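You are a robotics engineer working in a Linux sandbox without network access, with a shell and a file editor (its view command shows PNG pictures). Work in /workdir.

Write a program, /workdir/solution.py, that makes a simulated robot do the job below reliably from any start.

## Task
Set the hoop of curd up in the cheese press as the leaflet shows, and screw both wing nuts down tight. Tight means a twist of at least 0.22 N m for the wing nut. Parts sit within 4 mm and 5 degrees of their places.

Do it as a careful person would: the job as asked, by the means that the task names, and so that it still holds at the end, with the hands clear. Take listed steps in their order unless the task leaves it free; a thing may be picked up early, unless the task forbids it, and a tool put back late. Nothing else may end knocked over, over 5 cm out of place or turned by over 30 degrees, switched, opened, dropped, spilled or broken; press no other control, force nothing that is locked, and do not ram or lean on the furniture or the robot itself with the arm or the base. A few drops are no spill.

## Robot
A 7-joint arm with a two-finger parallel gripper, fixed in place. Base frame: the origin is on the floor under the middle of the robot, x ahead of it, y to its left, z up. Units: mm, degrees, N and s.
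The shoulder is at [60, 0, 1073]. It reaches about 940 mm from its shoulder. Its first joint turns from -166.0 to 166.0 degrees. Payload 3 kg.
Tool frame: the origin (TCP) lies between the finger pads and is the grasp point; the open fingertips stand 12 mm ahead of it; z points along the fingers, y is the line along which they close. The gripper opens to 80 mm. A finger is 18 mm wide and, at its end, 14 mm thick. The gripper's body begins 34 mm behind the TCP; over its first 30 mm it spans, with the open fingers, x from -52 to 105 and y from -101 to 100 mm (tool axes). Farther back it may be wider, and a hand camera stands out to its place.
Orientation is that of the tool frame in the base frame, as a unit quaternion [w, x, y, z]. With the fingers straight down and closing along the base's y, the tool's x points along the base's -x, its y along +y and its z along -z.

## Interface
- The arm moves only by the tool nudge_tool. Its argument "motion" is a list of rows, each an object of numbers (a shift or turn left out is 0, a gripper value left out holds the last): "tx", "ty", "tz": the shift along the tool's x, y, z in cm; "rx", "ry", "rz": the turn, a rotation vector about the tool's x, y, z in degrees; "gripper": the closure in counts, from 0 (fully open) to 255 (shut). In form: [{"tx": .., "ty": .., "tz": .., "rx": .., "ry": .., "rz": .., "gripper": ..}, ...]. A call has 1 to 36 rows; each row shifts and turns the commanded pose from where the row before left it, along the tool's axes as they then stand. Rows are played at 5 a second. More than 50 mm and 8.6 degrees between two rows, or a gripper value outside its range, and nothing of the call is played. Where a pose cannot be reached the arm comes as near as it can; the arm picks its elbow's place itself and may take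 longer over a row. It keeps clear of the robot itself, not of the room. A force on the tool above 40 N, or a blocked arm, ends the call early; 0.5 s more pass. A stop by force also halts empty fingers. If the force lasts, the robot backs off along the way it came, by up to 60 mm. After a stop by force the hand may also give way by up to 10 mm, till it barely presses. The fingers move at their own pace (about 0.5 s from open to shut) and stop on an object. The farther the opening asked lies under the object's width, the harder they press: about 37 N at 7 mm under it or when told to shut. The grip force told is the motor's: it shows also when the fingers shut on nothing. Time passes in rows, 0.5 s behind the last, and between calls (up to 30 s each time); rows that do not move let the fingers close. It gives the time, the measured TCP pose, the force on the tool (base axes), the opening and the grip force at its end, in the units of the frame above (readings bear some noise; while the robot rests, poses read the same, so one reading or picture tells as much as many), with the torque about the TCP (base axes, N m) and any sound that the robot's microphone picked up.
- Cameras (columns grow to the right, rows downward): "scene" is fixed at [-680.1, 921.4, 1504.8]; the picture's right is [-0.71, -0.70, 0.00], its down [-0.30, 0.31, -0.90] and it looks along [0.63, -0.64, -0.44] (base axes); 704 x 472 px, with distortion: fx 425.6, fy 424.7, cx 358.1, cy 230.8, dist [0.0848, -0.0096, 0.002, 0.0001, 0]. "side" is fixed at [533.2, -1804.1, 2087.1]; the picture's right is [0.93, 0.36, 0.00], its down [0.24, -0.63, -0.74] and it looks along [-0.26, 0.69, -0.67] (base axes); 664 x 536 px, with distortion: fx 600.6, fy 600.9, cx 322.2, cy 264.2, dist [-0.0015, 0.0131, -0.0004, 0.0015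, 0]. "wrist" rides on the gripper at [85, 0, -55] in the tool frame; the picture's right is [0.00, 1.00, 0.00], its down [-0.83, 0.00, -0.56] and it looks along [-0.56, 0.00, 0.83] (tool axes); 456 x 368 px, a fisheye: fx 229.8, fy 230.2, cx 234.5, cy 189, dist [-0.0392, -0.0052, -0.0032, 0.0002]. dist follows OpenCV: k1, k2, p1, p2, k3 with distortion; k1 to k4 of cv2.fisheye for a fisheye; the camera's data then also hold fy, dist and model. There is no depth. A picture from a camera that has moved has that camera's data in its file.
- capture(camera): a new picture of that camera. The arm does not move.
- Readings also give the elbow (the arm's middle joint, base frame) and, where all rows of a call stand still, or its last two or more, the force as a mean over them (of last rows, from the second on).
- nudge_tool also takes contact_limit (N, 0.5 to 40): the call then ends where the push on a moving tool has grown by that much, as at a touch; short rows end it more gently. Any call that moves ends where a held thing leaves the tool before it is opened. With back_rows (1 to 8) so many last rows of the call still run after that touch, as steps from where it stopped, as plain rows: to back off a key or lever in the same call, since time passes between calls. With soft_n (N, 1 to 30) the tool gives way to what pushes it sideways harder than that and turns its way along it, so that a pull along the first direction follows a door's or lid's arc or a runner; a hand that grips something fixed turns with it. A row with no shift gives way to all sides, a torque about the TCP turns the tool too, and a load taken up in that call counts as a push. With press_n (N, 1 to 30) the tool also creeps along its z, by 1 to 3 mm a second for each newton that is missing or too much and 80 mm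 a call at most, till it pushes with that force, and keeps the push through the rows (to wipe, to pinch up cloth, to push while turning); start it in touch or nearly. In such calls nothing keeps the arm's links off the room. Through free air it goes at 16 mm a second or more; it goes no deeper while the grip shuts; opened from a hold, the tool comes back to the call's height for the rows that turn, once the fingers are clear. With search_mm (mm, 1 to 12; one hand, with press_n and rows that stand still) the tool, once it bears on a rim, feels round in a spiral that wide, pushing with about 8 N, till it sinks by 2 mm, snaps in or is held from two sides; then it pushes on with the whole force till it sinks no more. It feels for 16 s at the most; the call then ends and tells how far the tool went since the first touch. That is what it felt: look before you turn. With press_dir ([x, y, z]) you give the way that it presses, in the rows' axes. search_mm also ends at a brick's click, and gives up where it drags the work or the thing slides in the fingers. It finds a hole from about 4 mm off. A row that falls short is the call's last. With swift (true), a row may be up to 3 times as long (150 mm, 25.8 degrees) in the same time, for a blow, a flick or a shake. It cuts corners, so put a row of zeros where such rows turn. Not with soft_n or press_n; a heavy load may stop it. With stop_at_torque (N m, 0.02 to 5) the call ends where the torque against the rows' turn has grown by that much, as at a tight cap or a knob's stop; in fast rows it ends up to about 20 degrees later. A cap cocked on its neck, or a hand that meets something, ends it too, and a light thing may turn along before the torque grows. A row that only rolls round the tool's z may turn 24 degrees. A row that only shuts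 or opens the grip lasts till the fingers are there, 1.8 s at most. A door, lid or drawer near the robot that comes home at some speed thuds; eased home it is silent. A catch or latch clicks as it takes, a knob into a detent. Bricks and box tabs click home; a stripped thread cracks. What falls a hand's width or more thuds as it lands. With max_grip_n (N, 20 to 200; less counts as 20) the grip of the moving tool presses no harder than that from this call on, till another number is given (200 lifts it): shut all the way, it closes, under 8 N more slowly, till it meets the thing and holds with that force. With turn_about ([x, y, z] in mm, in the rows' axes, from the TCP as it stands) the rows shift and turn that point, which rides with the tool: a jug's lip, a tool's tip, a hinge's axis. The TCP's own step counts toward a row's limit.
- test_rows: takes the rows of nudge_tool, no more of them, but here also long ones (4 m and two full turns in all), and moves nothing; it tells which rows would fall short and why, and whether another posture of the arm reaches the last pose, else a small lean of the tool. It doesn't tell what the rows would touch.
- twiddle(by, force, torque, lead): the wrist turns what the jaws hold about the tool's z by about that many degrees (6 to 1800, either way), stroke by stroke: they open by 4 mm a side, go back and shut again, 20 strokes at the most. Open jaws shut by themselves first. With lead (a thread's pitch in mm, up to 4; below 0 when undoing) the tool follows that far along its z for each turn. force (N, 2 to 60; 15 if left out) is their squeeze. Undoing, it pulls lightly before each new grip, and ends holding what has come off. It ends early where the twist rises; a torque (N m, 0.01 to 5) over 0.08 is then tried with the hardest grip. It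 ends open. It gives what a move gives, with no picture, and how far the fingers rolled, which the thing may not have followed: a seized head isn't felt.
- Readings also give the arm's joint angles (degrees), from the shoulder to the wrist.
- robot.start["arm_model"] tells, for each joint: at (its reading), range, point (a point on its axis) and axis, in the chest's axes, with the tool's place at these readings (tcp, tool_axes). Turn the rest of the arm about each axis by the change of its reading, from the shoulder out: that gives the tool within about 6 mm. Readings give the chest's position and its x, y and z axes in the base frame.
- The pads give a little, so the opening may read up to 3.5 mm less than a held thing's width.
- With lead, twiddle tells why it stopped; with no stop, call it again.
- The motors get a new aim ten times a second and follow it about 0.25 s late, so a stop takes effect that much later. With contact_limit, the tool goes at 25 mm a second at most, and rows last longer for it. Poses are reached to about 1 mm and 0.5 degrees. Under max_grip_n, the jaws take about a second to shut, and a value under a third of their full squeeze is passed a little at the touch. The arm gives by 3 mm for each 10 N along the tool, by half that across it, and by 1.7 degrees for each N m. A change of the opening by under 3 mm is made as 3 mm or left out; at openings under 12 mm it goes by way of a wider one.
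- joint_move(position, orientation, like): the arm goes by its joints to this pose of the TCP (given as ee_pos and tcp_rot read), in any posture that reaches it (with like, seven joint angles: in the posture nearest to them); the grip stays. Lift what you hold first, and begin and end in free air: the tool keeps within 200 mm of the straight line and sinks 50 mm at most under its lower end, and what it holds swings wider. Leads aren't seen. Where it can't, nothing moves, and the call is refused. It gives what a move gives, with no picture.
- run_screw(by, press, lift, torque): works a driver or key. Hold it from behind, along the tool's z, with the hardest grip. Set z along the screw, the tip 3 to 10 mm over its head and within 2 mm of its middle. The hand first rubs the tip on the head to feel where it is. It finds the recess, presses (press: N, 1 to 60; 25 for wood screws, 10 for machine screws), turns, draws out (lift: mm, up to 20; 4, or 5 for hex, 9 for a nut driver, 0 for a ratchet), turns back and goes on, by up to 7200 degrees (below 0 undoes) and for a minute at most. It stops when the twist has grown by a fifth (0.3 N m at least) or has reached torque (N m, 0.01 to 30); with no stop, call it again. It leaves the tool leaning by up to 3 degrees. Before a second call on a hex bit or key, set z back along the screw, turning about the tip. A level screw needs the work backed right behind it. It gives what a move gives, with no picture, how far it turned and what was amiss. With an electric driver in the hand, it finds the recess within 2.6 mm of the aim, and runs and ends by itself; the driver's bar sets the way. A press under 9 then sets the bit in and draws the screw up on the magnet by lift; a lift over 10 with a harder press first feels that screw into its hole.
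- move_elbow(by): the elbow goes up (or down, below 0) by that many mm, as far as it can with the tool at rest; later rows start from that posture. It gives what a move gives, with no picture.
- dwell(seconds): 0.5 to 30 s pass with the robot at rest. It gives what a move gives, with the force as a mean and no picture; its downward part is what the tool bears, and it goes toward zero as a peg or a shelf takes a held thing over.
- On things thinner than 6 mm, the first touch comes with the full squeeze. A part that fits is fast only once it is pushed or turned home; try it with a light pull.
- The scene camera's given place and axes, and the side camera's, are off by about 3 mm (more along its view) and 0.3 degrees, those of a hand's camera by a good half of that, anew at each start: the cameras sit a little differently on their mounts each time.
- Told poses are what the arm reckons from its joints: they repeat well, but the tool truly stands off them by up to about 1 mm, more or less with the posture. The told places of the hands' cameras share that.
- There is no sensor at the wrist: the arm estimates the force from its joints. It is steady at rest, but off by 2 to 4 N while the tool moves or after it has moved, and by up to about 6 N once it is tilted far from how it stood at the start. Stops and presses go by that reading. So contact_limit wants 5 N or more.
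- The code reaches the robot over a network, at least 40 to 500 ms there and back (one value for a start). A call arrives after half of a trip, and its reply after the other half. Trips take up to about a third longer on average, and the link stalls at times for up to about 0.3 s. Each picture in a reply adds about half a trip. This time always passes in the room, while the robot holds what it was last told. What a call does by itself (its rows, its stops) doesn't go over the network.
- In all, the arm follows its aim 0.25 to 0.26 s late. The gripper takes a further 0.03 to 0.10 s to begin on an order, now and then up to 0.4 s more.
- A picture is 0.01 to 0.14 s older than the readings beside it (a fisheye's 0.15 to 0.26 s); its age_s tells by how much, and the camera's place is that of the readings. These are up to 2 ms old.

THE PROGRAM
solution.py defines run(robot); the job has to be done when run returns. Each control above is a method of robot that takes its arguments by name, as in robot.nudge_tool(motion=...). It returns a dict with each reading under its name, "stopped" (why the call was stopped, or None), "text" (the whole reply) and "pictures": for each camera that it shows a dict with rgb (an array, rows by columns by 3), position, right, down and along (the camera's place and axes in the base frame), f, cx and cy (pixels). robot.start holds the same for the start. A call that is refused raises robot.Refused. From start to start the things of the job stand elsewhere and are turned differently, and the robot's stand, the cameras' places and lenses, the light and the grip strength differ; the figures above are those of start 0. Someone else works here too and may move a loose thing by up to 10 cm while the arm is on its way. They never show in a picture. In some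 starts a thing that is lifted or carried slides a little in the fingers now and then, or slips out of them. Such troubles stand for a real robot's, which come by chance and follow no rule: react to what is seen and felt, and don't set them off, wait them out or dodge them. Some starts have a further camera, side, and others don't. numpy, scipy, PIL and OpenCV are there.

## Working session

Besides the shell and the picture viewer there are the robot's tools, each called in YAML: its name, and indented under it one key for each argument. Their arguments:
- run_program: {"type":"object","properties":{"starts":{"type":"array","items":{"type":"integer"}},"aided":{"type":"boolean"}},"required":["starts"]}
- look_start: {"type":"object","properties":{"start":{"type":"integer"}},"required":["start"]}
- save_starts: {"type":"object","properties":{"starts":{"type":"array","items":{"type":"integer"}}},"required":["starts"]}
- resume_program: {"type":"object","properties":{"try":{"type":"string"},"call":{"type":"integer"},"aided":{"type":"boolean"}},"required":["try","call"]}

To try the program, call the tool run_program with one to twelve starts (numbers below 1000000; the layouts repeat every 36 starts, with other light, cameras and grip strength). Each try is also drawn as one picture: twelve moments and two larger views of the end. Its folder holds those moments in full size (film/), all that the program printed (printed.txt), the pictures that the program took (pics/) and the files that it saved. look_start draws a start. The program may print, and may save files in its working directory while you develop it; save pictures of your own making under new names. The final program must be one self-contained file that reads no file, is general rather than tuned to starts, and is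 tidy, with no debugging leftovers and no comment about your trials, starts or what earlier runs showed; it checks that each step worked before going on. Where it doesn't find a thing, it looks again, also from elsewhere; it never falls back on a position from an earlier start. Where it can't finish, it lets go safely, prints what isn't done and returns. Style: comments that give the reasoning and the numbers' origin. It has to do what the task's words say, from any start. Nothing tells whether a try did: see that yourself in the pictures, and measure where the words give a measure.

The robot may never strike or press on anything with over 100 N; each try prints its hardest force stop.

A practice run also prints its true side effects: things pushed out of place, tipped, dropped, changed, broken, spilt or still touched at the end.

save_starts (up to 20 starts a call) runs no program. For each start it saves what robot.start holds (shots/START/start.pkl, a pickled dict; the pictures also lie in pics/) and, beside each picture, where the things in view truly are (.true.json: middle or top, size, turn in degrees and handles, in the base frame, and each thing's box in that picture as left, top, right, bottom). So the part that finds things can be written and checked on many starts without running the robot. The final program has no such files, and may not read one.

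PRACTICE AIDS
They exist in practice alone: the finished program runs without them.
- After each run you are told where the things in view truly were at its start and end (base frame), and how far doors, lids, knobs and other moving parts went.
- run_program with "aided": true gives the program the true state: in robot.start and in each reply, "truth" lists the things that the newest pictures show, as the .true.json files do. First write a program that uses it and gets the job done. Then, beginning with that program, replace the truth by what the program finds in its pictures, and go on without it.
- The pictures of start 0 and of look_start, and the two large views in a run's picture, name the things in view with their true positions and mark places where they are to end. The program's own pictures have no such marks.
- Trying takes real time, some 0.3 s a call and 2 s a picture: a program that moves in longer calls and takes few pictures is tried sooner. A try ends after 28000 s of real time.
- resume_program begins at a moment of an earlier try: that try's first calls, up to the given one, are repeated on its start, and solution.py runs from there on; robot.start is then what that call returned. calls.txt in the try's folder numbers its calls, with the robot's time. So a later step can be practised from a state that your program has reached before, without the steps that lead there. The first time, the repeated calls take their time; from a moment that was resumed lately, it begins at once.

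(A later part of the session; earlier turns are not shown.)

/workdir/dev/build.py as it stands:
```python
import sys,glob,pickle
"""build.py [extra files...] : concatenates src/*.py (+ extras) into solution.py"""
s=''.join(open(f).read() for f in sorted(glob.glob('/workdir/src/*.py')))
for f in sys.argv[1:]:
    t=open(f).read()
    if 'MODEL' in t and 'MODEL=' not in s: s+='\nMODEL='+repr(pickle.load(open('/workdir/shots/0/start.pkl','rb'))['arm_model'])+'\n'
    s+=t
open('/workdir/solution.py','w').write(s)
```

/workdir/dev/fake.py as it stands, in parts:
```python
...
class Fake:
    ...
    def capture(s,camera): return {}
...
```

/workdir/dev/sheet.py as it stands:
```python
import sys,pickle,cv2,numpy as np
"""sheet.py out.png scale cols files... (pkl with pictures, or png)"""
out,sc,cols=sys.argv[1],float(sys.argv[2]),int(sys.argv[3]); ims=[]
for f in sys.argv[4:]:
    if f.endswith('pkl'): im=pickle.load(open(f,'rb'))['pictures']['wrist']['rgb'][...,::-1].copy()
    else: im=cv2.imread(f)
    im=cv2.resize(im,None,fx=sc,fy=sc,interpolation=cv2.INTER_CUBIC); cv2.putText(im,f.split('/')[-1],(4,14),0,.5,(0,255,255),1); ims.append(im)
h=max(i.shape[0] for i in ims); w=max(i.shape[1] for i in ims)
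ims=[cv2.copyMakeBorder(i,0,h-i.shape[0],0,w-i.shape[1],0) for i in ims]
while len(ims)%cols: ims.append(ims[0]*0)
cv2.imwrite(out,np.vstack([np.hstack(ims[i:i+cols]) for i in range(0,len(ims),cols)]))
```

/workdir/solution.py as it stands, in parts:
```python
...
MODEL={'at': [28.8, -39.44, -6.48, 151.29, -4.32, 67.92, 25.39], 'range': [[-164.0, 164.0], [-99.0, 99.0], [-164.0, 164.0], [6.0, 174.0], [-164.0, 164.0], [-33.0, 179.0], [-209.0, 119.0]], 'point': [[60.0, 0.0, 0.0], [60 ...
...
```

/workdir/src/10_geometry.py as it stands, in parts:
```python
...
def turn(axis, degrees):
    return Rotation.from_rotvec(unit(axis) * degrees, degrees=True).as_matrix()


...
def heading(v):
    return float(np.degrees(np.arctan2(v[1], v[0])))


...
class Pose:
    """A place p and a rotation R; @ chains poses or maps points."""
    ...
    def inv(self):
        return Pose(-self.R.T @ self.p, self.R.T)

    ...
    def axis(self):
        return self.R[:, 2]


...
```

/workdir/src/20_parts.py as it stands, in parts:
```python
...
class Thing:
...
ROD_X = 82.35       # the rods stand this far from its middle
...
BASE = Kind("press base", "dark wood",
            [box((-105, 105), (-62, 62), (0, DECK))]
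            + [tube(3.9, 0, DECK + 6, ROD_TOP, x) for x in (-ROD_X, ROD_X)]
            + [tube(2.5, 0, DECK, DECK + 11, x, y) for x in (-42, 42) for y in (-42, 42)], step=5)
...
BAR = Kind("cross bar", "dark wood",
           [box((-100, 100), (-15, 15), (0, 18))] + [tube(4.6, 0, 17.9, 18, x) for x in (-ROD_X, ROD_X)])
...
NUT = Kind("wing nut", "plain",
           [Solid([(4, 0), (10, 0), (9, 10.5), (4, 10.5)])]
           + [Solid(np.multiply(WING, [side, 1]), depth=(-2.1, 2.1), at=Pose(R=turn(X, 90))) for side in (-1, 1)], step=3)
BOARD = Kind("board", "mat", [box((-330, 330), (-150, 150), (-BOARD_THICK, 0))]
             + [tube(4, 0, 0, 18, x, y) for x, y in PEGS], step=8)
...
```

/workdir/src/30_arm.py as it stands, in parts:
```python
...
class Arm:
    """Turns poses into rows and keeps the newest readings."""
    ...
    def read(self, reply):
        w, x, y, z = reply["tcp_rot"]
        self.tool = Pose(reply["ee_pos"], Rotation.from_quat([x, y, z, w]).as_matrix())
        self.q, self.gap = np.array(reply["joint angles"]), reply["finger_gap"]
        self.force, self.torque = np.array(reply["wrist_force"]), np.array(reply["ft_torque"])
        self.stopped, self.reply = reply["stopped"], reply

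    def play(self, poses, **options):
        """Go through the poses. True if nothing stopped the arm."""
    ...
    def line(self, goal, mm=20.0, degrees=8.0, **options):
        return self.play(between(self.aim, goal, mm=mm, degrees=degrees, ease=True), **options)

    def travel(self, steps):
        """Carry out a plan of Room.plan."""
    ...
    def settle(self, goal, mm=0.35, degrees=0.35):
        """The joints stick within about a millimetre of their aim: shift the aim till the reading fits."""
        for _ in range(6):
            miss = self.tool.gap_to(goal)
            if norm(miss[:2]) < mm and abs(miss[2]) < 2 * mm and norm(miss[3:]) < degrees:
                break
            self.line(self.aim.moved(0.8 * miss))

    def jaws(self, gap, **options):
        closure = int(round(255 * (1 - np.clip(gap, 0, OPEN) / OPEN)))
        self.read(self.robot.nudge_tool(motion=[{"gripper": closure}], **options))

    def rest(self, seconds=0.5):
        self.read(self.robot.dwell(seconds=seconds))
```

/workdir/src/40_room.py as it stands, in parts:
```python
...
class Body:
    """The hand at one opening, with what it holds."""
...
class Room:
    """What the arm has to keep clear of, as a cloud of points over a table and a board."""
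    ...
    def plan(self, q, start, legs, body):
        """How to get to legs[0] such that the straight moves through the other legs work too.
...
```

```bash
cd /workdir && R=runs/009_start0; grep -vE "^(open|shut)" $R/printed.txt | cut -c1-170 | head -42; python3 dev/sheet.py view/a.png 1.05 4 $R/{t0,o0,t1,t4,o4,t8,t17,end}.pkl; tail -8 $R/calls.txt
```

```text
start: t403.1 p[82.5, -0.52, 232.1] yaw-90.2 q7 -71.0 gap18.9 g37.1 F[-4.6 -1.7  0.7] T[-0.02 -0.15  0.09] stop=None []
dict_keys(['stopped', 'text', 'time_s', 'ee_pos', 'tcp_rot', 'wrist_force', 'mean force', 'ft_torque', 'finger_gap', 'grasp_force', 'joint angles', 'elbow', 'chest positi
push: t403.9 p[82.5, -0.52, 232.1] yaw-90.2 q7 -71.0 gap18.9 g36.6 F[-5.3 -2.   2.7] T[-0.04 -0.14  0.1 ] stop=None []
turn0: t406.8 p[81.37, -0.23, 231.7] yaw-179.7 q7 11.2 gap18.9 g36.8 F[-6.7  0.8  1.7] T[-0.03  0.01 -0.03] stop=None []
turn0: t410.1 p[81.01, 1.39, 231.2] yaw90.3 q7 97.1 gap18.9 g37.0 F[-3.5  5.1  1.4] T[-0.12 -0.27 -0.07] stop=None []
turn1: t421.5 p[81.15, -0.16, 230.1] yaw-179.7 q7 11.2 gap19.2 g37.1 F[-7.7  0.2 -0.2] T[-0.29 -0.27 -0.07] stop=None []
turn1: t424.4 p[81.23, 1.18, 229.5] yaw90.6 q7 96.6 gap19.2 g36.8 F[-1.8  4.2 -0.2] T[-0.03 -0.27  0.  ] stop=None []
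turn2: t434.2 p[81.44, 0.12, 229.7] yaw-179.8 q7 11.2 gap19.2 g37.1 F[-3.   2.4 -1.8] T[-0.16 -0.22 -0.04] stop=None []
turn2: t437.5 p[81.37, 1.18, 229.5] yaw90.0 q7 97.3 gap19.2 g37.0 F[ 0.   3.5 -1.7] T[-0.01 -0.16  0.01] stop=None []
turn3: t446.2 p[81.86, 0.54, 229.8] yaw179.8 q7 12.1 gap18.9 g37.1 F[-3.5  3.1  0.1] T[-0.21 -0.12 -0.03] stop=None []
turn3: t449.1 p[81.79, 0.62, 229.3] yaw90.0 q7 97.3 gap18.9 g36.8 F[-4.7  1.4 -0.6] T[-0.15 -0.36 -0.08] stop=None []
turn4: t458.1 p[81.58, 0.12, 229.6] yaw179.9 q7 11.6 gap18.9 g36.6 F[-4.5  3.7 -1. ] T[-0.32 -0.36 -0.02] stop=None []
turn4: t461.0 p[81.58, 0.97, 229.2] yaw90.2 q7 97.0 gap18.9 g36.9 F[-3.1  1.4 -0.2] T[ 0.04 -0.19 -0.01] stop=None []
turn5: t471.6 p[81.86, 0.4, 229.0] yaw179.8 q7 11.4 gap18.9 g37.3 F[-3.7  4.3 -1.3] T[-0.36 -0.16 -0.09] stop=None []
turn5: t474.6 p[81.65, 0.9, 228.3] yaw89.8 q7 97.3 gap18.9 g37.0 F[-3.1  1.2 -1.8] T[-0.02 -0.14 -0.01] stop=None []
turn6: t482.5 p[82.07, 0.47, 228.6] yaw-179.8 q7 11.1 gap18.9 g37.2 F[-2.8  2.7  0. ] T[-0.16 -0.12 -0.01] stop=None []
turn6: t485.5 p[81.93, 1.04, 228.3] yaw89.9 q7 97.2 gap18.9 g36.5 F[ 0.   4.  -0.4] T[-0.11 -0.12 -0.06] stop=None []
turn7: t494.0 p[82.22, 0.47, 227.8] yaw179.9 q7 11.3 gap18.9 g37.1 F[-4.4  2.3 -1.1] T[-0.12 -0.32 -0.09] stop=None []
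turn7: t497.3 p[82.22, 1.04, 227.4] yaw90.1 q7 96.8 gap18.9 g37.4 F[-1.4  3.9 -1.6] T[-0.09 -0.26  0.04] stop=None []
turn8: t505.2 p[82.22, 0.47, 227.4] yaw-179.9 q7 11.1 gap18.9 g37.0 F[-1.6  1.  -0.7] T[-0.11 -0.25 -0.13] stop=None []
turn8: t508.2 p[81.86, 0.97, 227.1] yaw90.2 q7 96.7 gap18.9 g36.8 F[-3.9  2.2  0.5] T[-0.2  -0.29 -0.04] stop=None []
turn9: t518.0 p[82.5, 0.33, 227.1] yaw-180.0 q7 10.7 gap18.9 g37.2 F[-1.3  0.   0.2] T[-0.1  -0.21  0.04] stop=None []
turn9: t521.0 p[82.29, 0.54, 226.6] yaw90.2 q7 96.8 gap18.9 g36.5 F[-1.6  1.  -0.8] T[-0.4  -0.24 -0.11] stop=None []
turn10: t529.2 p[82.5, 0.47, 226.5] yaw-179.8 q7 10.5 gap18.9 g37.2 F[-1.4  1.  -0.1] T[-0.15 -0.18 -0.14] stop=None []
turn10: t532.5 p[82.43, 0.4, 226.1] yaw90.2 q7 96.6 gap18.9 g37.8 F[-0.5  0.9 -0.4] T[-0.18 -0.05  0.  ] stop=None []
turn11: t541.8 p[82.64, 0.47, 225.7] yaw-179.9 q7 10.5 gap18.9 g37.0 F[-1.1 -0.5 -0.5] T[ 0.04 -0.08 -0.03] stop=None []
turn11: t544.7 p[82.57, -0.16, 225.3] yaw90.2 q7 96.6 gap18.9 g36.7 F[-0.3  0.7 -1.1] T[-0.2  -0.06 -0.15] stop=None []
turn12: t552.7 p[82.57, 0.4, 225.2] yaw-179.8 q7 10.4 gap18.9 g37.3 F[-3.7  1.  -1.3] T[-0.33 -0.4  -0.09] stop=None []
turn12: t556.0 p[82.57, 0.12, 224.8] yaw90.3 q7 96.3 gap18.9 g37.1 F[-0.1  1.1 -1.8] T[-0.28 -0.1  -0.02] stop=None []
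turn13: t564.4 p[82.71, 0.4, 224.5] yaw-179.8 q7 10.0 gap18.9 g37.1 F[-2.2  1.5 -1.2] T[-0.19 -0.28  0.01] stop=None []
turn13: t567.3 p[82.71, 0.26, 224.1] yaw90.2 q7 96.5 gap18.9 g36.7 F[-0.5  1.2 -1.5] T[-0.17 -0.06 -0.05] stop=None []
turn14: t575.8 p[82.5, 0.47, 223.9] yaw-179.8 q7 10.0 gap18.9 g36.9 F[-2.7  0.  -1. ] T[-0.2  -0.21 -0.15] stop=None []
turn14: t579.2 p[82.43, 0.26, 223.5] yaw90.2 q7 96.1 gap18.9 g37.4 F[-2.1  1.2 -1.3] T[-0.26 -0.3  -0.04] stop=None []
turn15: t587.1 p[82.5, 0.33, 223.9] yaw-179.9 q7 9.9 gap18.9 g37.6 F[-1.  -1.9  0.7] T[ 0.02 -0.16 -0.1 ] stop=None []
turn15: t590.0 p[82.43, 0.4, 223.6] yaw90.0 q7 96.3 gap18.9 g37.0 F[-2.5  0.  -0.3] T[-0.08 -0.3  -0.11] stop=None []
turn16: t598.0 p[82.36, 0.19, 223.5] yaw-179.9 q7 9.8 gap18.9 g36.8 F[ 0.1  0.6 -0.1] T[-0.14 -0.11 -0.11] stop=None []
turn16: t600.9 p[82.43, 0.54, 223.2] yaw90.3 q7 96.2 gap18.9 g36.8 F[-0.8  2.4 -0.6] T[-0.4  -0.08 -0.14] stop=None []
turn17: t609.7 p[82.64, 0.19, 222.8] yaw-179.8 q7 9.7 gap18.9 g36.9 F[-1.1  1.8 -0.2] T[-0.23 -0.15 -0.02] stop=None []
turn17: t612.6 p[82.14, 0.12, 222.7] yaw112.8 q7 74.2 gap18.9 g36.6 F[-1.7 -1.3  0.4] T[ 0.11 -0.31 -0.08] stop=None []
time_s: 612.6
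ee_pos: [507.2, 426.8, 974.7]
tcp_rot: [-0.001, 0.553, 0.833, 0.002]
433 611.5 s nudge_tool
434 612.6 s dwell
435 613.7 s dwell
436 613.8 s capture
437 614.9 s nudge_tool
438 616.3 s nudge_tool
439 617.4 s dwell
440 617.5 s capture
```

View /workdir/view/a.png

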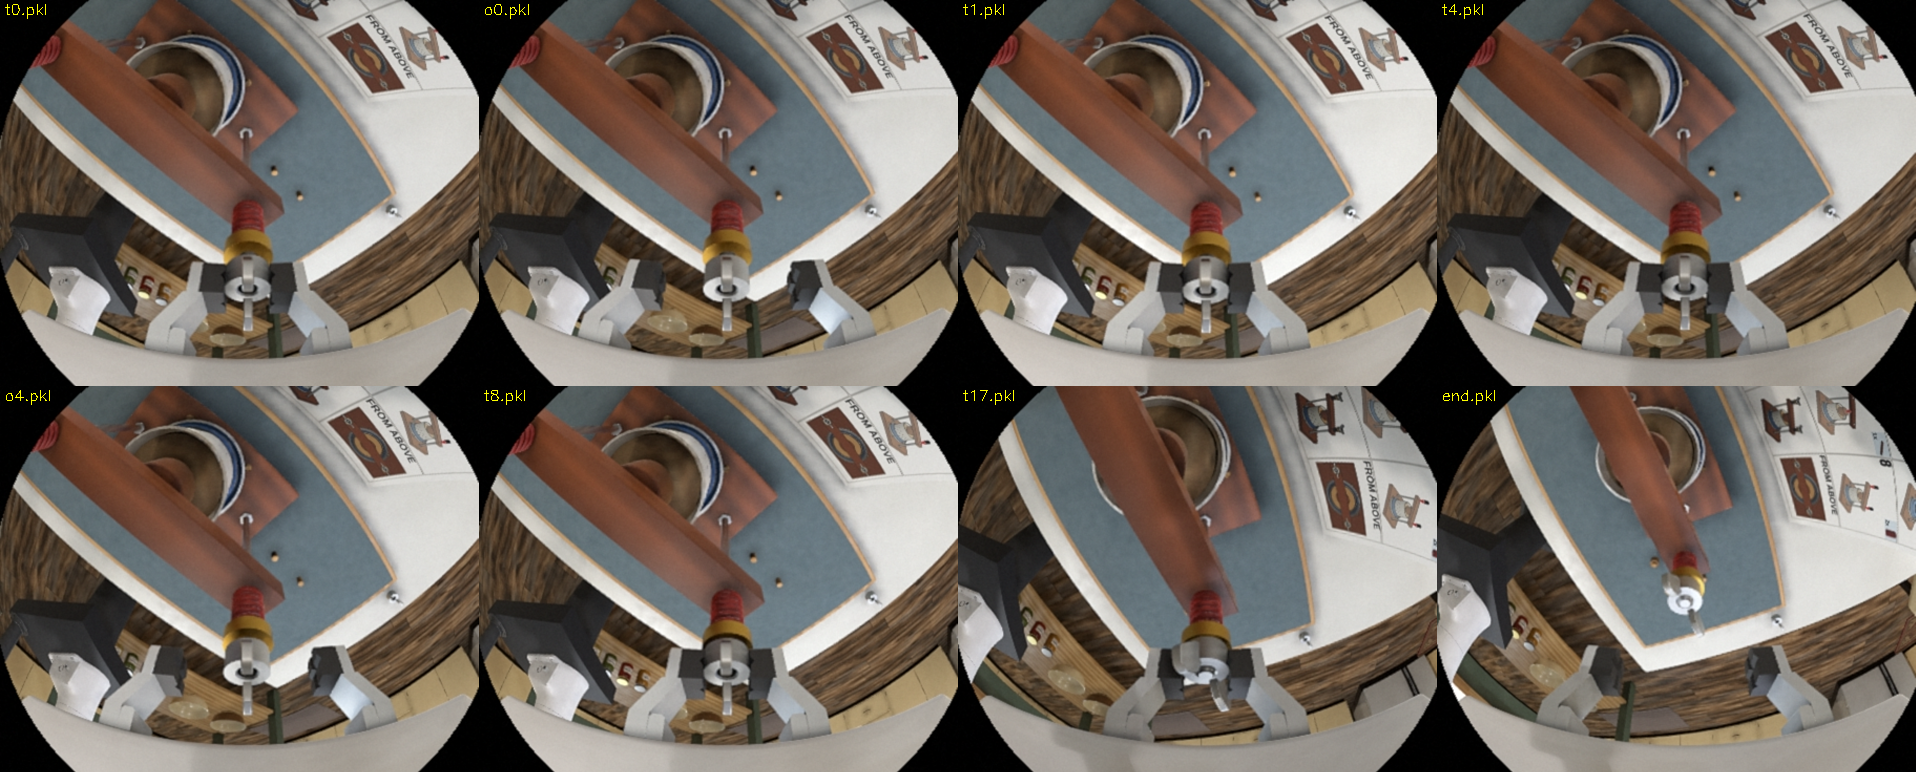

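```bash
cd /workdir
grep -n " 52[0-3]\.[0-9] s" runs/009_start0/calls.txt
cat > dev/exp3.py <<'EOF'

import pickle
def run(robot):
    if 'arm_model' not in robot.start: robot.start['arm_model']=MODEL
    arm=Arm(robot); base=Pose((449.03,484.0,752),turn(Z,-45)); DOWN=np.diag([-1.,1,-1])
    def log(s): print(f"{s}: t{arm.reply['time_s']} p{(base.inv()@arm.tool.p).round(2).tolist()} yaw{heading(arm.tool.R[:,0]):.1f} q7 {arm.q[6]} gap{arm.gap} g{arm.reply['grasp_force']} F{arm.force} T{arm.torque} stop={arm.stopped}", [l for l in arm.reply['text'].split('\n') if 'sound' in l or 'heard' in l])
    def snap(n):
        arm.rest(); r=robot.capture(camera='wrist'); pickle.dump(dict(r,ee=arm.tool.p,R=arm.tool.R,gap=arm.gap),open(f'{n}.pkl','wb')); return r
    def roll(d,dz=0,step=15,**k):
        n=int(np.ceil(abs(d)/step)); a=arm.aim
        return arm.play([a@Pose((0,0,dz*i/n),turn(Z,d*i/n)) for i in range(1,n+1)],**k)
    def tz(n=8):
        v=[]
        for i in range(n): arm.rest(); v.append(arm.torque[2])
        return f'Tz {np.mean(v):.3f} sd {np.std(v):.3f}'
    arm.jaws(58); right=arm.aim; arm.line(arm.aim+Z*70); print(tz())
    board=Thing(BOARD,base@Pose((0,-40,0))); room=Room(arm.chain,board,[Thing(BASE,base),Thing(BAR,base+Z*154),Thing(BAR,base+Z*225)])
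    nut=Thing(NUT,Pose((767,290,740),turn(Z,159))); arm.jaws(36)
    for a in (0,180):
        g=nut.pose@Pose((0,0,14.5),turn(Z,a)@DOWN); r=room.plan(arm.q,arm.aim,[g+Z*60,g],Body(36))
        if r: break
    arm.travel(r); snap('n2_pre'); arm.line(g+Z*4); arm.settle(g); arm.jaws(0); log('closed'); arm.line(g+Z*60)
    room=Room(arm.chain,board,[Thing(BASE,base),Thing(BAR,base+Z*154)])
    g=Pose(base@(-ROD_X,0,216.5+14.5),turn(Z,-90)@DOWN@turn(Z,180)); print(heading(g.R[:,0]))
    r=room.plan(arm.q,arm.aim,[g+Z*30,g],Body(36,Thing(NUT,(nut.pose@Pose((0,0,14.5),turn(Z,a)@DOWN)).inv()@nut.pose)))
    arm.travel(r); arm.settle(g+Z*12); snap('n2_over'); arm.line(g+Z*-4,mm=2,contact_limit=6); log('touch'); arm.line(arm.aim+Z*-.5)
    for stroke in range(10):
        ok=roll(180,.625,step=22.5,stop_at_torque=.3); log(f'turn{stroke}')
        arm.jaws(58); roll(-180,step=22.5); arm.jaws(0)
    snap('ten'); print(tz())
    for i in range(18):
        ok=roll(10,.035,step=2.5,stop_at_torque=.35); log(f'step{i}'); print('   ',tz(6))
        if not ok: break
    snap('x1')
    if ok:
        arm.jaws(58); roll(-180,step=22.5); arm.jaws(0)
        for i in range(18):
            ok=roll(10,.035,step=2.5,stop_at_torque=.35); log(f'step{i}'); print('   ',tz(6))
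            if not ok: break
        snap('x2')
    print(arm.reply['text'])
    arm.jaws(58); print('open',tz()); arm.line(arm.aim+Z*50); snap('end')
EOF
python3 dev/build.py dev/exp3.py
```

```text
378:378 521.0 s dwell
379:379 522.0 s nudge_tool
```

resume_program:
  try: "009_start0"
  call: 378
  aided: true

```text
start 0: the program ran to its end; ended at 956 s after 352 calls; force stops 0; side effects: none; picture: runs/010_start0/film.png
truly, at the start (base frame, mm): press base middle [449.0, 485.0, 862.0], turned -45.0 degrees; drip pan middle [346.0, 637.0, 760.0], turned -45.0 degrees; drain cup middle [227.0, 504.0, 766.0], turned -26.0 degrees; cheese hoop middle [186.0, 651.0, 797.0], turned 125.0 degrees; follower disc middle [675.0, 322.0, 772.0], turned -45.0 degrees; pusher block middle [647.0, 226.0, 770.0], turned 116.0 degrees; cross bar middle [378.0, 357.0, 761.0], turned -45.0 degrees; press spring middle [593.0, 468.0, 767.0], turned 100.0 degrees; brass collar middle [502.0, 325.0, 768.0], turned -45.0 degrees; press spring middle [565.0, 251.0, 767.0], turned -48.0 degrees; brass collar middle [541.0, 287.0, 768.0], turned -45.0 degrees; wing nut middle [767.0, 290.0, 752.0], turned 159.0 degrees; wing nut middle [624.0, 147.0, 752.0], turned 88.0 degrees
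truly, at the end (base frame, mm): press base middle [449.0, 484.0, 862.0], turned -45.0 degrees; drip pan middle [449.0, 483.0, 785.0], turned -45.0 degrees; drain cup middle [449.0, 484.0, 795.0], turned -30.0 degrees; cheese hoop middle [450.0, 483.0, 831.0], turned 127.0 degrees; follower disc middle [449.0, 482.0, 866.0], turned -75.0 degrees; pusher block middle [449.0, 482.0, 888.0], turned 117.0 degrees; cross bar middle [449.0, 483.0, 915.0], turned -44.0 degrees; press spring middle [391.0, 540.0, 938.0], turned 107.0 degrees; brass collar middle [391.0, 541.0, 957.0], turned -47.0 degrees; press spring middle [508.0, 426.0, 939.0], turned -46.0 degrees; brass collar middle [508.0, 426.0, 958.0], turned -45.0 degrees; wing nut middle [391.0, 541.0, 973.0], turned 88.0 degrees; wing nut middle [508.0, 426.0, 974.0], turned 92.0 degrees; parts board middle [421.0, 456.0, 755.0], turned -45.0 degrees; leaflet middle [579.0, 681.0, 873.0], turned -42.0 degrees
=None []
    Tz -0.105 sd 0.005
step4: t828.3 p[-81.97, -0.09, 222.2] yaw-139.8 q7 -11.2 gap19.2 g37.4 F[-1.9  1.  -0.6] T[-0.17 -0.05 -0.04] stop=None []
    Tz -0.050 sd 0.006
step5: t836.3 p[-81.97, -0.09, 222.2] yaw-149.7 q7 -2.1 gap19.2 g36.8 F[-2.6  1.6 -2.2] T[-0.12 -0.42 -0.11] stop=None []
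    Tz -0.122 sd 0.007
step6: t844.4 p[-81.9, -0.16, 222.2] yaw-160.0 q7 7.5 gap19.2 g36.9 F[-0.8 -0.3 -0.3] T[-0.06 -0.25 -0.08] stop=None []
    Tz -0.083 sd 0.007
step7: t852.9 p[-81.83, -0.23, 222.1] yaw-169.7 q7 16.9 gap19.2 g37.0 F[-1.6  1.7  0.1] T[-0.38 -0.18 -0.01] stop=None []
    Tz -0.025 sd 0.010
step8: t861.7 p[-81.83, -0.23, 222.1] yaw-179.9 q7 26.4 gap19.2 g36.9 F[-0.8  1.9 -1.4] T[-0.29 -0.14  0.  ] stop=None []
    Tz 0.003 sd 0.007
step9: t869.7 p[-81.76, -0.3, 222.0] yaw170.1 q7 36.0 gap19.2 g36.7 F[-2.8 -0.3 -3.9] T[-0.2  -0.21  0.  ] stop=None []
    Tz -0.005 sd 0.010
step10: t877.8 p[-81.76, -0.3, 222.0] yaw160.4 q7 45.1 gap19.2 g37.0 F[-1.3 -0.1 -3.2] T[-0.15 -0.15 -0.15] stop=None []
    Tz -0.143 sd 0.011
step11: t885.8 p[-81.69, -0.37, 222.0] yaw150.1 q7 54.9 gap19.2 g36.9 F[-2.6  0.4 -3.9] T[-0.1  -0.19 -0.08] stop=None []
    Tz -0.075 sd 0.008
step12: t893.9 p[-81.76, -0.45, 222.2] yaw140.1 q7 64.3 gap19.2 g37.4 F[ 0.  -0.5 -3.7] T[-0.02 -0.07 -0.14] stop=None []
    Tz -0.145 sd 0.005
step13: t902.4 p[-81.76, -0.45, 222.1] yaw130.3 q7 73.9 gap19.2 g36.4 F[-1.6 -0.1 -4.4] T[-0.21 -0.16 -0.03] stop=None []
    Tz -0.060 sd 0.006
step14: t910.5 p[-81.83, -0.52, 222.1] yaw120.1 q7 83.9 gap19.2 g37.0 F[-1.4  0.1 -3.8] T[-0.27 -0.18 -0.02] stop=None []
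    Tz -0.020 sd 0.006
step15: t918.5 p[-81.83, -0.52, 222.1] yaw110.4 q7 93.2 gap19.2 g36.5 F[-2.9 -0.2 -3.6] T[-0.21 -0.33 -0.12] stop=None []
    Tz -0.127 sd 0.007
step16: t926.6 p[-81.9, -0.59, 222.1] yaw100.2 q7 103.1 gap19.2 g36.9 F[-0.4  1.  -3.5] T[-0.25 -0.12 -0.1 ] stop=None []
    Tz -0.122 sd 0.007
step17: t934.7 p[-81.9, -0.59, 222.1] yaw90.2 q7 112.6 gap19.2 g36.9 F[-1.1 -0.1 -4.6] T[-0.21 -0.2  -0.08] stop=None []
    Tz -0.092 sd 0.004
time_s: 942.4
ee_pos: [390.7, 541.5, 974.1]
tcp_rot: [-0.001, 0.706, 0.708, -0.001]
wrist_force: [-1.0, 0.0, -4.3]
mean force: [-1.01, 0.03, -4.34]
ft_torque: [-0.22, -0.23, -0.07]
finger_gap: 19.2
grasp_force: 37.0
joint angles: [120.7, 64.2, -85.6, 100.8, 65.3, 81.4, 112.6]
elbow: [-16.0, 289.0, 1205.0]
chest position: [0.1, 0.1, 1072.9]
chest axes: [[1.0, 0.0, -0.0001], [0.0, 1.0, -0.0001], [0.0001, 0.0001, 1.0]]
open Tz -0.161 sd 0.008
```

```bash
cd /workdir && R=runs/010_start0; cut -c1-150 $R/printed.txt | paste - - | sed 's/stop=None \[\]//g' | head -48; python3 dev/sheet.py view/a.png 1.05 3 $R/{n2_pre,n2_over,ten,x1,x2,end}.pkl; tail -22 $R/calls.txt
```

```text
Tz 0.040 sd 0.005	closed: t549.5 p[361.73, 87.38, 2.6] yaw-21.3 q7 -152.9 gap19.2 g36.7 F[-2.3  1.  -0.3] T[-0.13 -0.19 -0.09] 
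-89.99999999972995	touch: t561.2 p[-82.33, -0.16, 231.4] yaw-90.2 q7 -55.4 gap19.2 g36.8 F[-2.7  1.3 -0.7] T[-0.16 -0.18  0.03] stop=stopped in row 8: the force on the t
turn0: t564.2 p[-82.19, -0.73, 230.5] yaw90.0 q7 113.6 gap19.2 g37.1 F[-0.8  1.8 -1.6] T[-0.22 -0.12 -0.08] 	turn1: t570.8 p[-82.19, -0.59, 229.1] yaw89.8 q7 113.7 gap19.2 g37.1 F[-1.8  1.9 -0.4] T[-0.2  -0.07 -0.1 ] 
turn2: t578.2 p[-82.33, -0.3, 228.4] yaw90.0 q7 113.5 gap19.2 g37.6 F[-4.4  2.5 -1.2] T[-0.26 -0.35  0.04] 	turn3: t584.9 p[-82.19, -0.45, 227.8] yaw90.2 q7 113.2 gap19.2 g36.7 F[-2.9  2.3 -1.7] T[-0.11 -0.16 -0.15] 
turn4: t592.5 p[-82.05, -0.59, 227.3] yaw90.0 q7 113.3 gap19.2 g36.9 F[-1.4  4.4 -0.5] T[-0.23 -0.05 -0.05] 	turn5: t600.3 p[-82.33, -0.87, 225.9] yaw90.2 q7 113.0 gap19.2 g36.9 F[-3.3  1.2 -1.3] T[ 0.01 -0.18 -0.01] 
turn6: t607.3 p[-82.47, -0.73, 225.3] yaw90.2 q7 112.9 gap19.2 g37.3 F[-2.7  3.  -1.4] T[-0.24 -0.24 -0.08] 	turn7: t614.0 p[-82.19, -0.73, 224.8] yaw90.0 q7 113.0 gap19.2 g37.3 F[-0.7  1.  -0.6] T[-0.14 -0.05 -0.08] 
turn8: t620.8 p[-82.61, -0.3, 223.5] yaw90.2 q7 112.8 gap19.2 g37.0 F[-3.3  2.9  0. ] T[-0.21 -0.37 -0.02] 	turn9: t627.2 p[-82.47, -0.45, 223.5] yaw90.1 q7 112.8 gap19.2 g37.3 F[-3.6  2.2  0.1] T[-0.24 -0.28 -0.1 ] 
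Tz -0.110 sd 0.007	step0: t643.0 p[-81.97, -0.52, 222.8] yaw-99.9 q7 -47.8 gap19.2 g37.2 F[-2.1  1.  -0.3] T[-0.2  -0.24 -0.01] 
    Tz -0.010 sd 0.006	step1: t651.0 p[-82.05, -0.59, 222.7] yaw-110.0 q7 -38.8 gap19.2 g36.9 F[-2.1  0.2 -0.7] T[-0.22 -0.29 -0.13] 
    Tz -0.135 sd 0.010	step2: t659.1 p[-82.05, -0.59, 222.7] yaw-119.7 q7 -29.6 gap19.2 g37.4 F[-0.8  0.9 -1.4] T[-0.15 -0.12 -0.01] 
    Tz -0.015 sd 0.010	step3: t667.2 p[-82.05, -0.59, 222.6] yaw-129.8 q7 -20.5 gap19.2 g37.1 F[-2.3  1.5 -0.5] T[-0.24 -0.39  0.03] 
    Tz 0.005 sd 0.005	step4: t675.2 p[-82.05, -0.59, 222.6] yaw-139.8 q7 -11.0 gap19.2 g37.0 F[-2.2  1.6 -1.2] T[-0.22 -0.33  0.  ] 
    Tz -0.010 sd 0.012	step5: t683.3 p[-82.05, -0.59, 222.6] yaw-149.8 q7 -1.9 gap19.2 g37.0 F[-1.8  0.7  0.8] T[-0.16 -0.19  0.02] 
    Tz 0.037 sd 0.009	step6: t691.3 p[-82.05, -0.59, 222.5] yaw-159.6 q7 7.5 gap19.2 g37.2 F[-2.2  0.  -0.6] T[-0.06 -0.21 -0.06] 
    Tz -0.057 sd 0.011	step7: t699.4 p[-82.19, -0.59, 222.5] yaw-169.7 q7 16.8 gap19.2 g37.3 F[-0.9  2.2 -0.7] T[-0.16 -0.06 -0.06] 
    Tz -0.053 sd 0.009	step8: t707.4 p[-82.19, -0.59, 222.4] yaw-179.9 q7 26.6 gap19.2 g37.2 F[-0.1 -0.6 -1.6] T[-0.03  0.   -0.07] 
    Tz -0.058 sd 0.011	step9: t715.5 p[-82.19, -0.59, 222.4] yaw170.2 q7 35.8 gap19.2 g36.7 F[-0.8  1.1  0.6] T[-0.27 -0.17 -0.13] 
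    Tz -0.138 sd 0.011	step10: t724.8 p[-82.19, -0.59, 222.4] yaw160.1 q7 45.6 gap19.2 g37.3 F[-2.2 -0.4 -1.2] T[-0.12 -0.3   0.02] 
    Tz 0.022 sd 0.007	step11: t732.8 p[-82.19, -0.59, 222.3] yaw150.1 q7 54.9 gap19.2 g37.0 F[ 0.5  0.1 -3.2] T[-0.11 -0.05 -0.02] 
    Tz -0.030 sd 0.008	step12: t740.9 p[-82.19, -0.59, 222.3] yaw140.4 q7 64.4 gap19.2 g36.8 F[-1.9  0.  -2.6] T[-0.21 -0.29  0.02] 
    Tz 0.017 sd 0.005	step13: t748.9 p[-82.19, -0.59, 222.3] yaw130.3 q7 73.7 gap19.2 g36.9 F[-3.3  3.4 -5.7] T[-0.1  -0.25  0.  ] 
    Tz -0.022 sd 0.007	step14: t757.0 p[-82.26, -0.52, 222.1] yaw120.0 q7 83.9 gap19.2 g37.4 F[-0.2  0.2 -4.2] T[-0.19 -0.06 -0.06] 
    Tz -0.080 sd 0.006	step15: t765.0 p[-82.26, -0.52, 222.1] yaw110.4 q7 93.3 gap19.2 g36.7 F[-1.8  0.  -4.7] T[-0.19 -0.14  0.03] 
    Tz -0.003 sd 0.007	step16: t773.1 p[-82.26, -0.52, 222.0] yaw100.0 q7 103.1 gap19.2 g37.2 F[-3.1  2.  -5.7] T[-0.23 -0.28 -0.08] 
    Tz -0.085 sd 0.005	step17: t781.2 p[-82.19, -0.45, 222.0] yaw90.2 q7 112.8 gap19.2 g37.4 F[-0.2  0.2 -4.3] T[-0.13 -0.09 -0.16] 
    Tz -0.162 sd 0.011	step0: t795.8 p[-82.19, -0.16, 222.4] yaw-99.8 q7 -48.3 gap19.2 g36.9 F[-0.7  1.2  0.9] T[-0.27 -0.07 -0.11] 
    Tz -0.108 sd 0.009	step1: t803.9 p[-82.19, -0.16, 222.4] yaw-109.6 q7 -39.4 gap19.2 g36.8 F[-1.9  1.1 -1. ] T[-0.23 -0.13 -0.09] 
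    Tz -0.095 sd 0.005	step2: t812.0 p[-82.05, -0.16, 222.3] yaw-119.7 q7 -29.8 gap19.2 g37.3 F[-2.   0.6 -0.3] T[-0.23 -0.3  -0.11] 
    Tz -0.127 sd 0.007	step3: t820.2 p[-82.05, -0.16, 222.3] yaw-129.9 q7 -20.7 gap19.2 g37.0 F[-1.5  0.8 -1.7] T[-0.21 -0.12 -0.11] 
    Tz -0.105 sd 0.005	step4: t828.3 p[-81.97, -0.09, 222.2] yaw-139.8 q7 -11.2 gap19.2 g37.4 F[-1.9  1.  -0.6] T[-0.17 -0.05 -0.04] 
    Tz -0.050 sd 0.006	step5: t836.3 p[-81.97, -0.09, 222.2] yaw-149.7 q7 -2.1 gap19.2 g36.8 F[-2.6  1.6 -2.2] T[-0.12 -0.42 -0.11] 
    Tz -0.122 sd 0.007	step6: t844.4 p[-81.9, -0.16, 222.2] yaw-160.0 q7 7.5 gap19.2 g36.9 F[-0.8 -0.3 -0.3] T[-0.06 -0.25 -0.08] 
    Tz -0.083 sd 0.007	step7: t852.9 p[-81.83, -0.23, 222.1] yaw-169.7 q7 16.9 gap19.2 g37.0 F[-1.6  1.7  0.1] T[-0.38 -0.18 -0.01] 
    Tz -0.025 sd 0.010	step8: t861.7 p[-81.83, -0.23, 222.1] yaw-179.9 q7 26.4 gap19.2 g36.9 F[-0.8  1.9 -1.4] T[-0.29 -0.14  0.  ] 
    Tz 0.003 sd 0.007	step9: t869.7 p[-81.76, -0.3, 222.0] yaw170.1 q7 36.0 gap19.2 g36.7 F[-2.8 -0.3 -3.9] T[-0.2  -0.21  0.  ] 
    Tz -0.005 sd 0.010	step10: t877.8 p[-81.76, -0.3, 222.0] yaw160.4 q7 45.1 gap19.2 g37.0 F[-1.3 -0.1 -3.2] T[-0.15 -0.15 -0.15] 
    Tz -0.143 sd 0.011	step11: t885.8 p[-81.69, -0.37, 222.0] yaw150.1 q7 54.9 gap19.2 g36.9 F[-2.6  0.4 -3.9] T[-0.1  -0.19 -0.08] 
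    Tz -0.075 sd 0.008	step12: t893.9 p[-81.76, -0.45, 222.2] yaw140.1 q7 64.3 gap19.2 g37.4 F[ 0.  -0.5 -3.7] T[-0.02 -0.07 -0.14] 
    Tz -0.145 sd 0.005	step13: t902.4 p[-81.76, -0.45, 222.1] yaw130.3 q7 73.9 gap19.2 g36.4 F[-1.6 -0.1 -4.4] T[-0.21 -0.16 -0.03] 
    Tz -0.060 sd 0.006	step14: t910.5 p[-81.83, -0.52, 222.1] yaw120.1 q7 83.9 gap19.2 g37.0 F[-1.4  0.1 -3.8] T[-0.27 -0.18 -0.02] 
    Tz -0.020 sd 0.006	step15: t918.5 p[-81.83, -0.52, 222.1] yaw110.4 q7 93.2 gap19.2 g36.5 F[-2.9 -0.2 -3.6] T[-0.21 -0.33 -0.12] 
    Tz -0.127 sd 0.007	step16: t926.6 p[-81.9, -0.59, 222.1] yaw100.2 q7 103.1 gap19.2 g36.9 F[-0.4  1.  -3.5] T[-0.25 -0.12 -0.1 ] 
    Tz -0.122 sd 0.007	step17: t934.7 p[-81.9, -0.59, 222.1] yaw90.2 q7 112.6 gap19.2 g36.9 F[-1.1 -0.1 -4.6] T[-0.21 -0.2  -0.08] 
    Tz -0.092 sd 0.004	time_s: 942.4
ee_pos: [390.7, 541.5, 974.1]	tcp_rot: [-0.001, 0.706, 0.708, -0.001]
wrist_force: [-1.0, 0.0, -4.3]	mean force: [-1.01, 0.03, -4.34]
ft_torque: [-0.22, -0.23, -0.07]	finger_gap: 19.2
grasp_force: 37.0	joint angles: [120.7, 64.2, -85.6, 100.8, 65.3, 81.4, 112.6]
709 933.2 s dwell
710 934.7 s nudge_tool
711 935.8 s dwell
712 936.9 s dwell
713 938.0 s dwell
714 939.1 s dwell
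715 940.2 s dwell
716 941.3 s dwell
717 942.4 s dwell
718 942.5 s capture
719 944.3 s nudge_tool
720 945.5 s dwell
721 946.5 s dwell
722 947.7 s dwell
723 948.8 s dwell
724 949.9 s dwell
725 951.0 s dwell
726 952.1 s dwell
727 953.2 s dwell
728 954.6 s nudge_tool
729 955.7 s dwell
730 955.8 s capture
```

View /workdir/view/a.png

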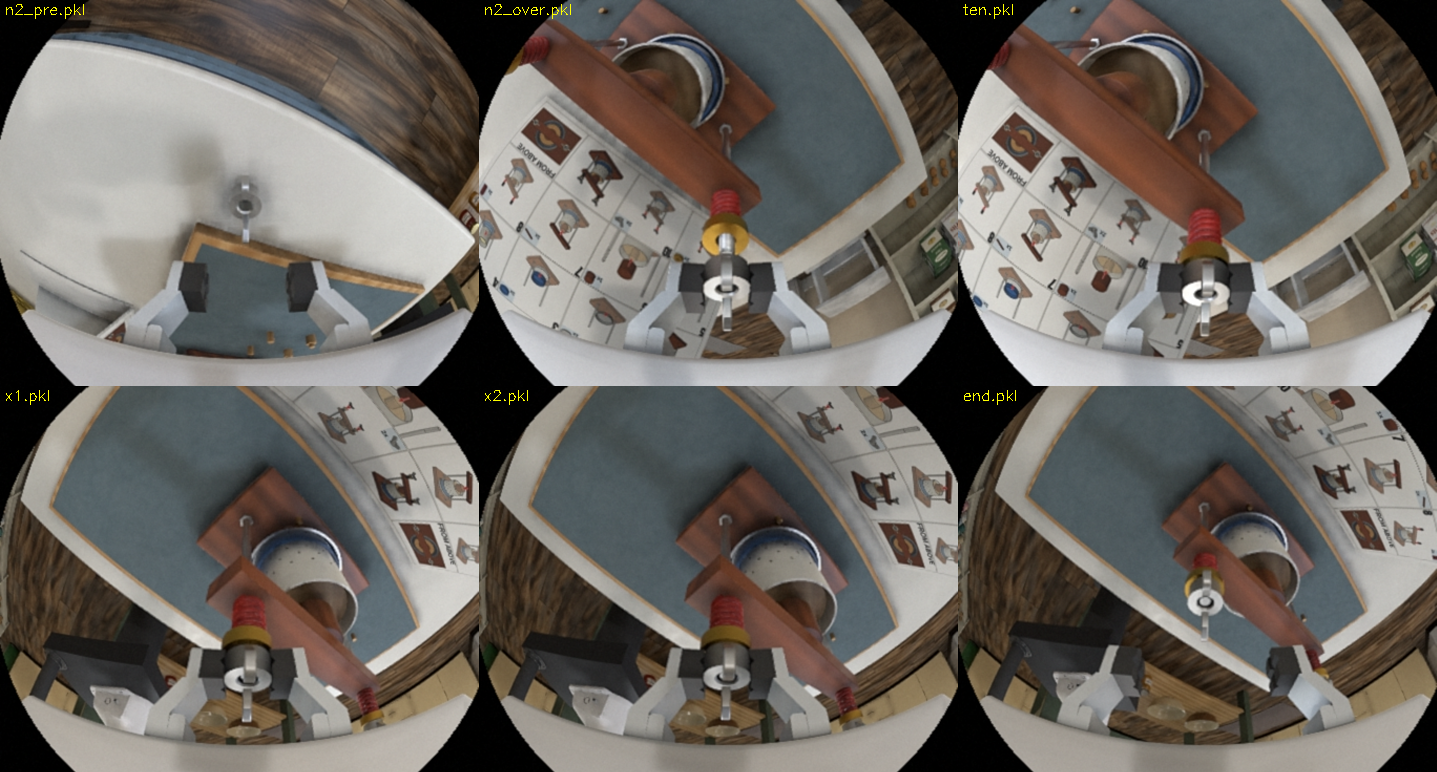

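```bash
cd /workdir
python3 - <<'EOF'
s=open('/workdir/dev/exp3.py').read()
s=s[:s.index("    arm.jaws(58); right")]+'''    hard=0
    for stroke in range(5):
        arm.jaws(58); roll(-180,step=22.5); arm.jaws(0)
        for i in range(30):
            ok=roll(6,.021,step=2); log(f'step{i}')
            if arm.torque[2]>.1 or hard:
                hard+=1
                if hard%3==1: snap(f'h{hard}')
            if hard>30: break
        snap(f'x{stroke}')
        if hard: break
    print(arm.reply['text'])
    arm.jaws(58); print('open',tz(2)); arm.line(arm.aim+Z*50); snap('end')
'''
open('/workdir/dev/exp4.py','w').write(s)
EOF
python3 dev/build.py dev/exp4.py
```

```text
(no output)
```

resume_program:
  try: "010_start0"
  call: 717
  aided: true

```text
start 0: the program ran to its end; ended at 993 s after 45 calls; force stops 0; side effects: none; picture: runs/011_start0/film.png
truly, at the start (base frame, mm): press base middle [449.0, 485.0, 862.0], turned -45.0 degrees; drip pan middle [346.0, 637.0, 760.0], turned -45.0 degrees; drain cup middle [227.0, 504.0, 766.0], turned -26.0 degrees; cheese hoop middle [186.0, 651.0, 797.0], turned 125.0 degrees; follower disc middle [675.0, 322.0, 772.0], turned -45.0 degrees; pusher block middle [647.0, 226.0, 770.0], turned 116.0 degrees; cross bar middle [378.0, 357.0, 761.0], turned -45.0 degrees; press spring middle [593.0, 468.0, 767.0], turned 100.0 degrees; brass collar middle [502.0, 325.0, 768.0], turned -45.0 degrees; press spring middle [565.0, 251.0, 767.0], turned -48.0 degrees; brass collar middle [541.0, 287.0, 768.0], turned -45.0 degrees; wing nut middle [767.0, 290.0, 752.0], turned 159.0 degrees; wing nut middle [624.0, 147.0, 752.0], turned 88.0 degrees
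truly, at the end (base frame, mm): press base middle [449.0, 483.0, 862.0], turned -45.0 degrees; drip pan middle [449.0, 482.0, 785.0], turned -45.0 degrees; drain cup middle [449.0, 484.0, 795.0], turned -30.0 degrees; cheese hoop middle [450.0, 483.0, 831.0], turned 127.0 degrees; follower disc middle [450.0, 482.0, 866.0], turned -75.0 degrees; pusher block middle [449.0, 482.0, 888.0], turned 117.0 degrees; cross bar middle [449.0, 483.0, 915.0], turned -44.0 degrees; press spring middle [391.0, 540.0, 938.0], turned 106.0 degrees; brass collar middle [390.0, 540.0, 957.0], turned -49.0 degrees; press spring middle [508.0, 426.0, 940.0], turned -46.0 degrees; brass collar middle [508.0, 426.0, 959.0], turned -45.0 degrees; wing nut middle [391.0, 541.0, 972.0], turned -92.0 degrees; wing nut middle [508.0, 426.0, 974.0], turned 92.0 degrees; parts board middle [421.0, 456.0, 755.0], turned -45.0 degrees; leaflet middle [579.0, 681.0, 873.0], turned -42.0 degrees
step13: t964.4 p[-82.47, -0.59, 222.9] yaw-173.9 q7 20.6 gap19.2 g37.3 F[-2.6  3.3 -1.3] T[-0.24 -0.07  0.  ] stop=None []
step14: t965.5 p[-82.47, -0.59, 222.9] yaw-179.7 q7 26.2 gap19.2 g36.6 F[-2.5  4.6 -1.3] T[-0.33 -0.07  0.04] stop=None []
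step15: t966.8 p[-82.47, -0.59, 222.9] yaw174.2 q7 32.1 gap19.2 g37.1 F[-3.8  4.4 -0.1] T[-0.24 -0.22  0.08] stop=None []
step16: t968.0 p[-82.54, -0.52, 222.8] yaw168.2 q7 37.9 gap19.2 g37.3 F[-3.2  3.  -0.3] T[-0.2  -0.28 -0.07] stop=None []
step17: t969.2 p[-82.54, -0.52, 222.8] yaw162.3 q7 43.2 gap19.2 g36.7 F[-4.5  2.6 -0.8] T[-0.1  -0.25 -0.02] stop=None []
step18: t970.4 p[-82.47, -0.45, 222.8] yaw156.5 q7 49.0 gap19.2 g36.4 F[-2.7  2.9 -0.1] T[-0.31 -0.03  0.  ] stop=None []
step19: t971.6 p[-82.54, -0.37, 222.8] yaw150.1 q7 55.1 gap19.2 g37.0 F[-3.7  2.6 -1.1] T[-0.02 -0.22 -0.09] stop=None []
step20: t972.8 p[-82.54, -0.37, 222.7] yaw144.1 q7 60.9 gap19.2 g36.3 F[-3.5  3.4 -0.4] T[-0.21 -0.22 -0.03] stop=None []
step21: t974.0 p[-82.54, -0.37, 222.7] yaw138.4 q7 66.1 gap19.2 g36.9 F[-3.4  3.8  0.2] T[-0.24 -0.12 -0.17] stop=None []
step22: t975.2 p[-82.47, -0.3, 222.7] yaw132.5 q7 72.0 gap19.2 g36.8 F[-3.8  2.7 -0.8] T[-0.12 -0.14 -0.02] stop=None []
step23: t976.5 p[-82.54, -0.23, 222.7] yaw126.1 q7 78.2 gap19.2 g36.5 F[-3.2  4.  -0.5] T[-0.27 -0.19 -0.1 ] stop=None []
step24: t977.7 p[-82.54, -0.23, 222.7] yaw120.3 q7 83.9 gap19.2 g36.6 F[-3.9  3.9 -0.4] T[-0.33 -0.28 -0.02] stop=None []
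step25: t978.9 p[-82.47, -0.16, 222.6] yaw114.3 q7 89.3 gap19.2 g37.2 F[-4.2  3.   0.3] T[-0.22 -0.4   0.13] stop=None []
step26: t981.4 p[-82.4, -0.23, 222.6] yaw108.3 q7 95.1 gap19.2 g37.6 F[-2.9  2.5 -0.4] T[-0.13 -0.21  0.05] stop=None []
step27: t982.5 p[-82.4, -0.23, 222.6] yaw102.3 q7 100.9 gap19.2 g37.5 F[-4.   2.2 -1. ] T[-0.08 -0.19 -0.04] stop=None []
step28: t983.8 p[-82.4, -0.09, 222.5] yaw96.3 q7 106.7 gap19.2 g37.1 F[-2.5  1.4 -0.3] T[-0.2  -0.35 -0.03] stop=None []
step29: t986.2 p[-82.4, -0.09, 222.5] yaw90.2 q7 112.6 gap19.2 g36.8 F[-1.6  1.6 -1.6] T[-0.34 -0.36  0.07] stop=None []
time_s: 987.4
ee_pos: [390.7, 542.2, 974.5]
tcp_rot: [-0.001, 0.706, 0.708, 0.001]
wrist_force: [-1.4, 1.5, -1.7]
mean force: [-1.26, 1.56, -1.61]
ft_torque: [-0.34, -0.3, 0.08]
finger_gap: 19.2
grasp_force: 37.0
joint angles: [120.7, 64.2, -85.5, 100.8, 65.3, 81.3, 112.6]
elbow: [-16.0, 289.0, 1205.1]
chest position: [-0.0, -0.0, 1072.9]
chest axes: [[1.0, 0.0, 0.0], [0.0, 1.0, 0.0], [0.0, 0.0, 1.0]]
open Tz 0.030 sd 0.000
```

```bash
cd /workdir && tail -9 runs/011_start0/calls.txt; python3 - <<'EOF'
s=open('/workdir/dev/exp3.py').read()
s=s[:s.index("    arm.jaws(58); right")]+'''    for stroke in range(6):
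        arm.jaws(58); roll(-180,step=22.5); arm.jaws(0); v=[]; g=[]
        for i in range(18):
            ok=roll(10,.035,step=2.5); v.append(float(arm.torque[2])); g.append(arm.gap)
            extra=[k for k in arm.reply if 'sound' in k or 'heard' in k]
            if extra or not ok: print(arm.reply['text'])
            if i%6==5: snap(f's{stroke}_{i:02}')
        print(stroke,v,g); log('end')
    print(arm.reply['text'])
    arm.jaws(58); print('open',tz(2)); arm.line(arm.aim+Z*50); snap('end')
'''
open('/workdir/dev/exp4.py','w').write(s)
EOF
python3 dev/build.py dev/exp4.py
```

```text
754 986.2 s nudge_tool
755 987.4 s dwell
756 987.5 s capture
757 988.5 s nudge_tool
758 989.6 s dwell
759 990.8 s dwell
760 992.2 s nudge_tool
761 993.3 s dwell
762 993.4 s capture
```

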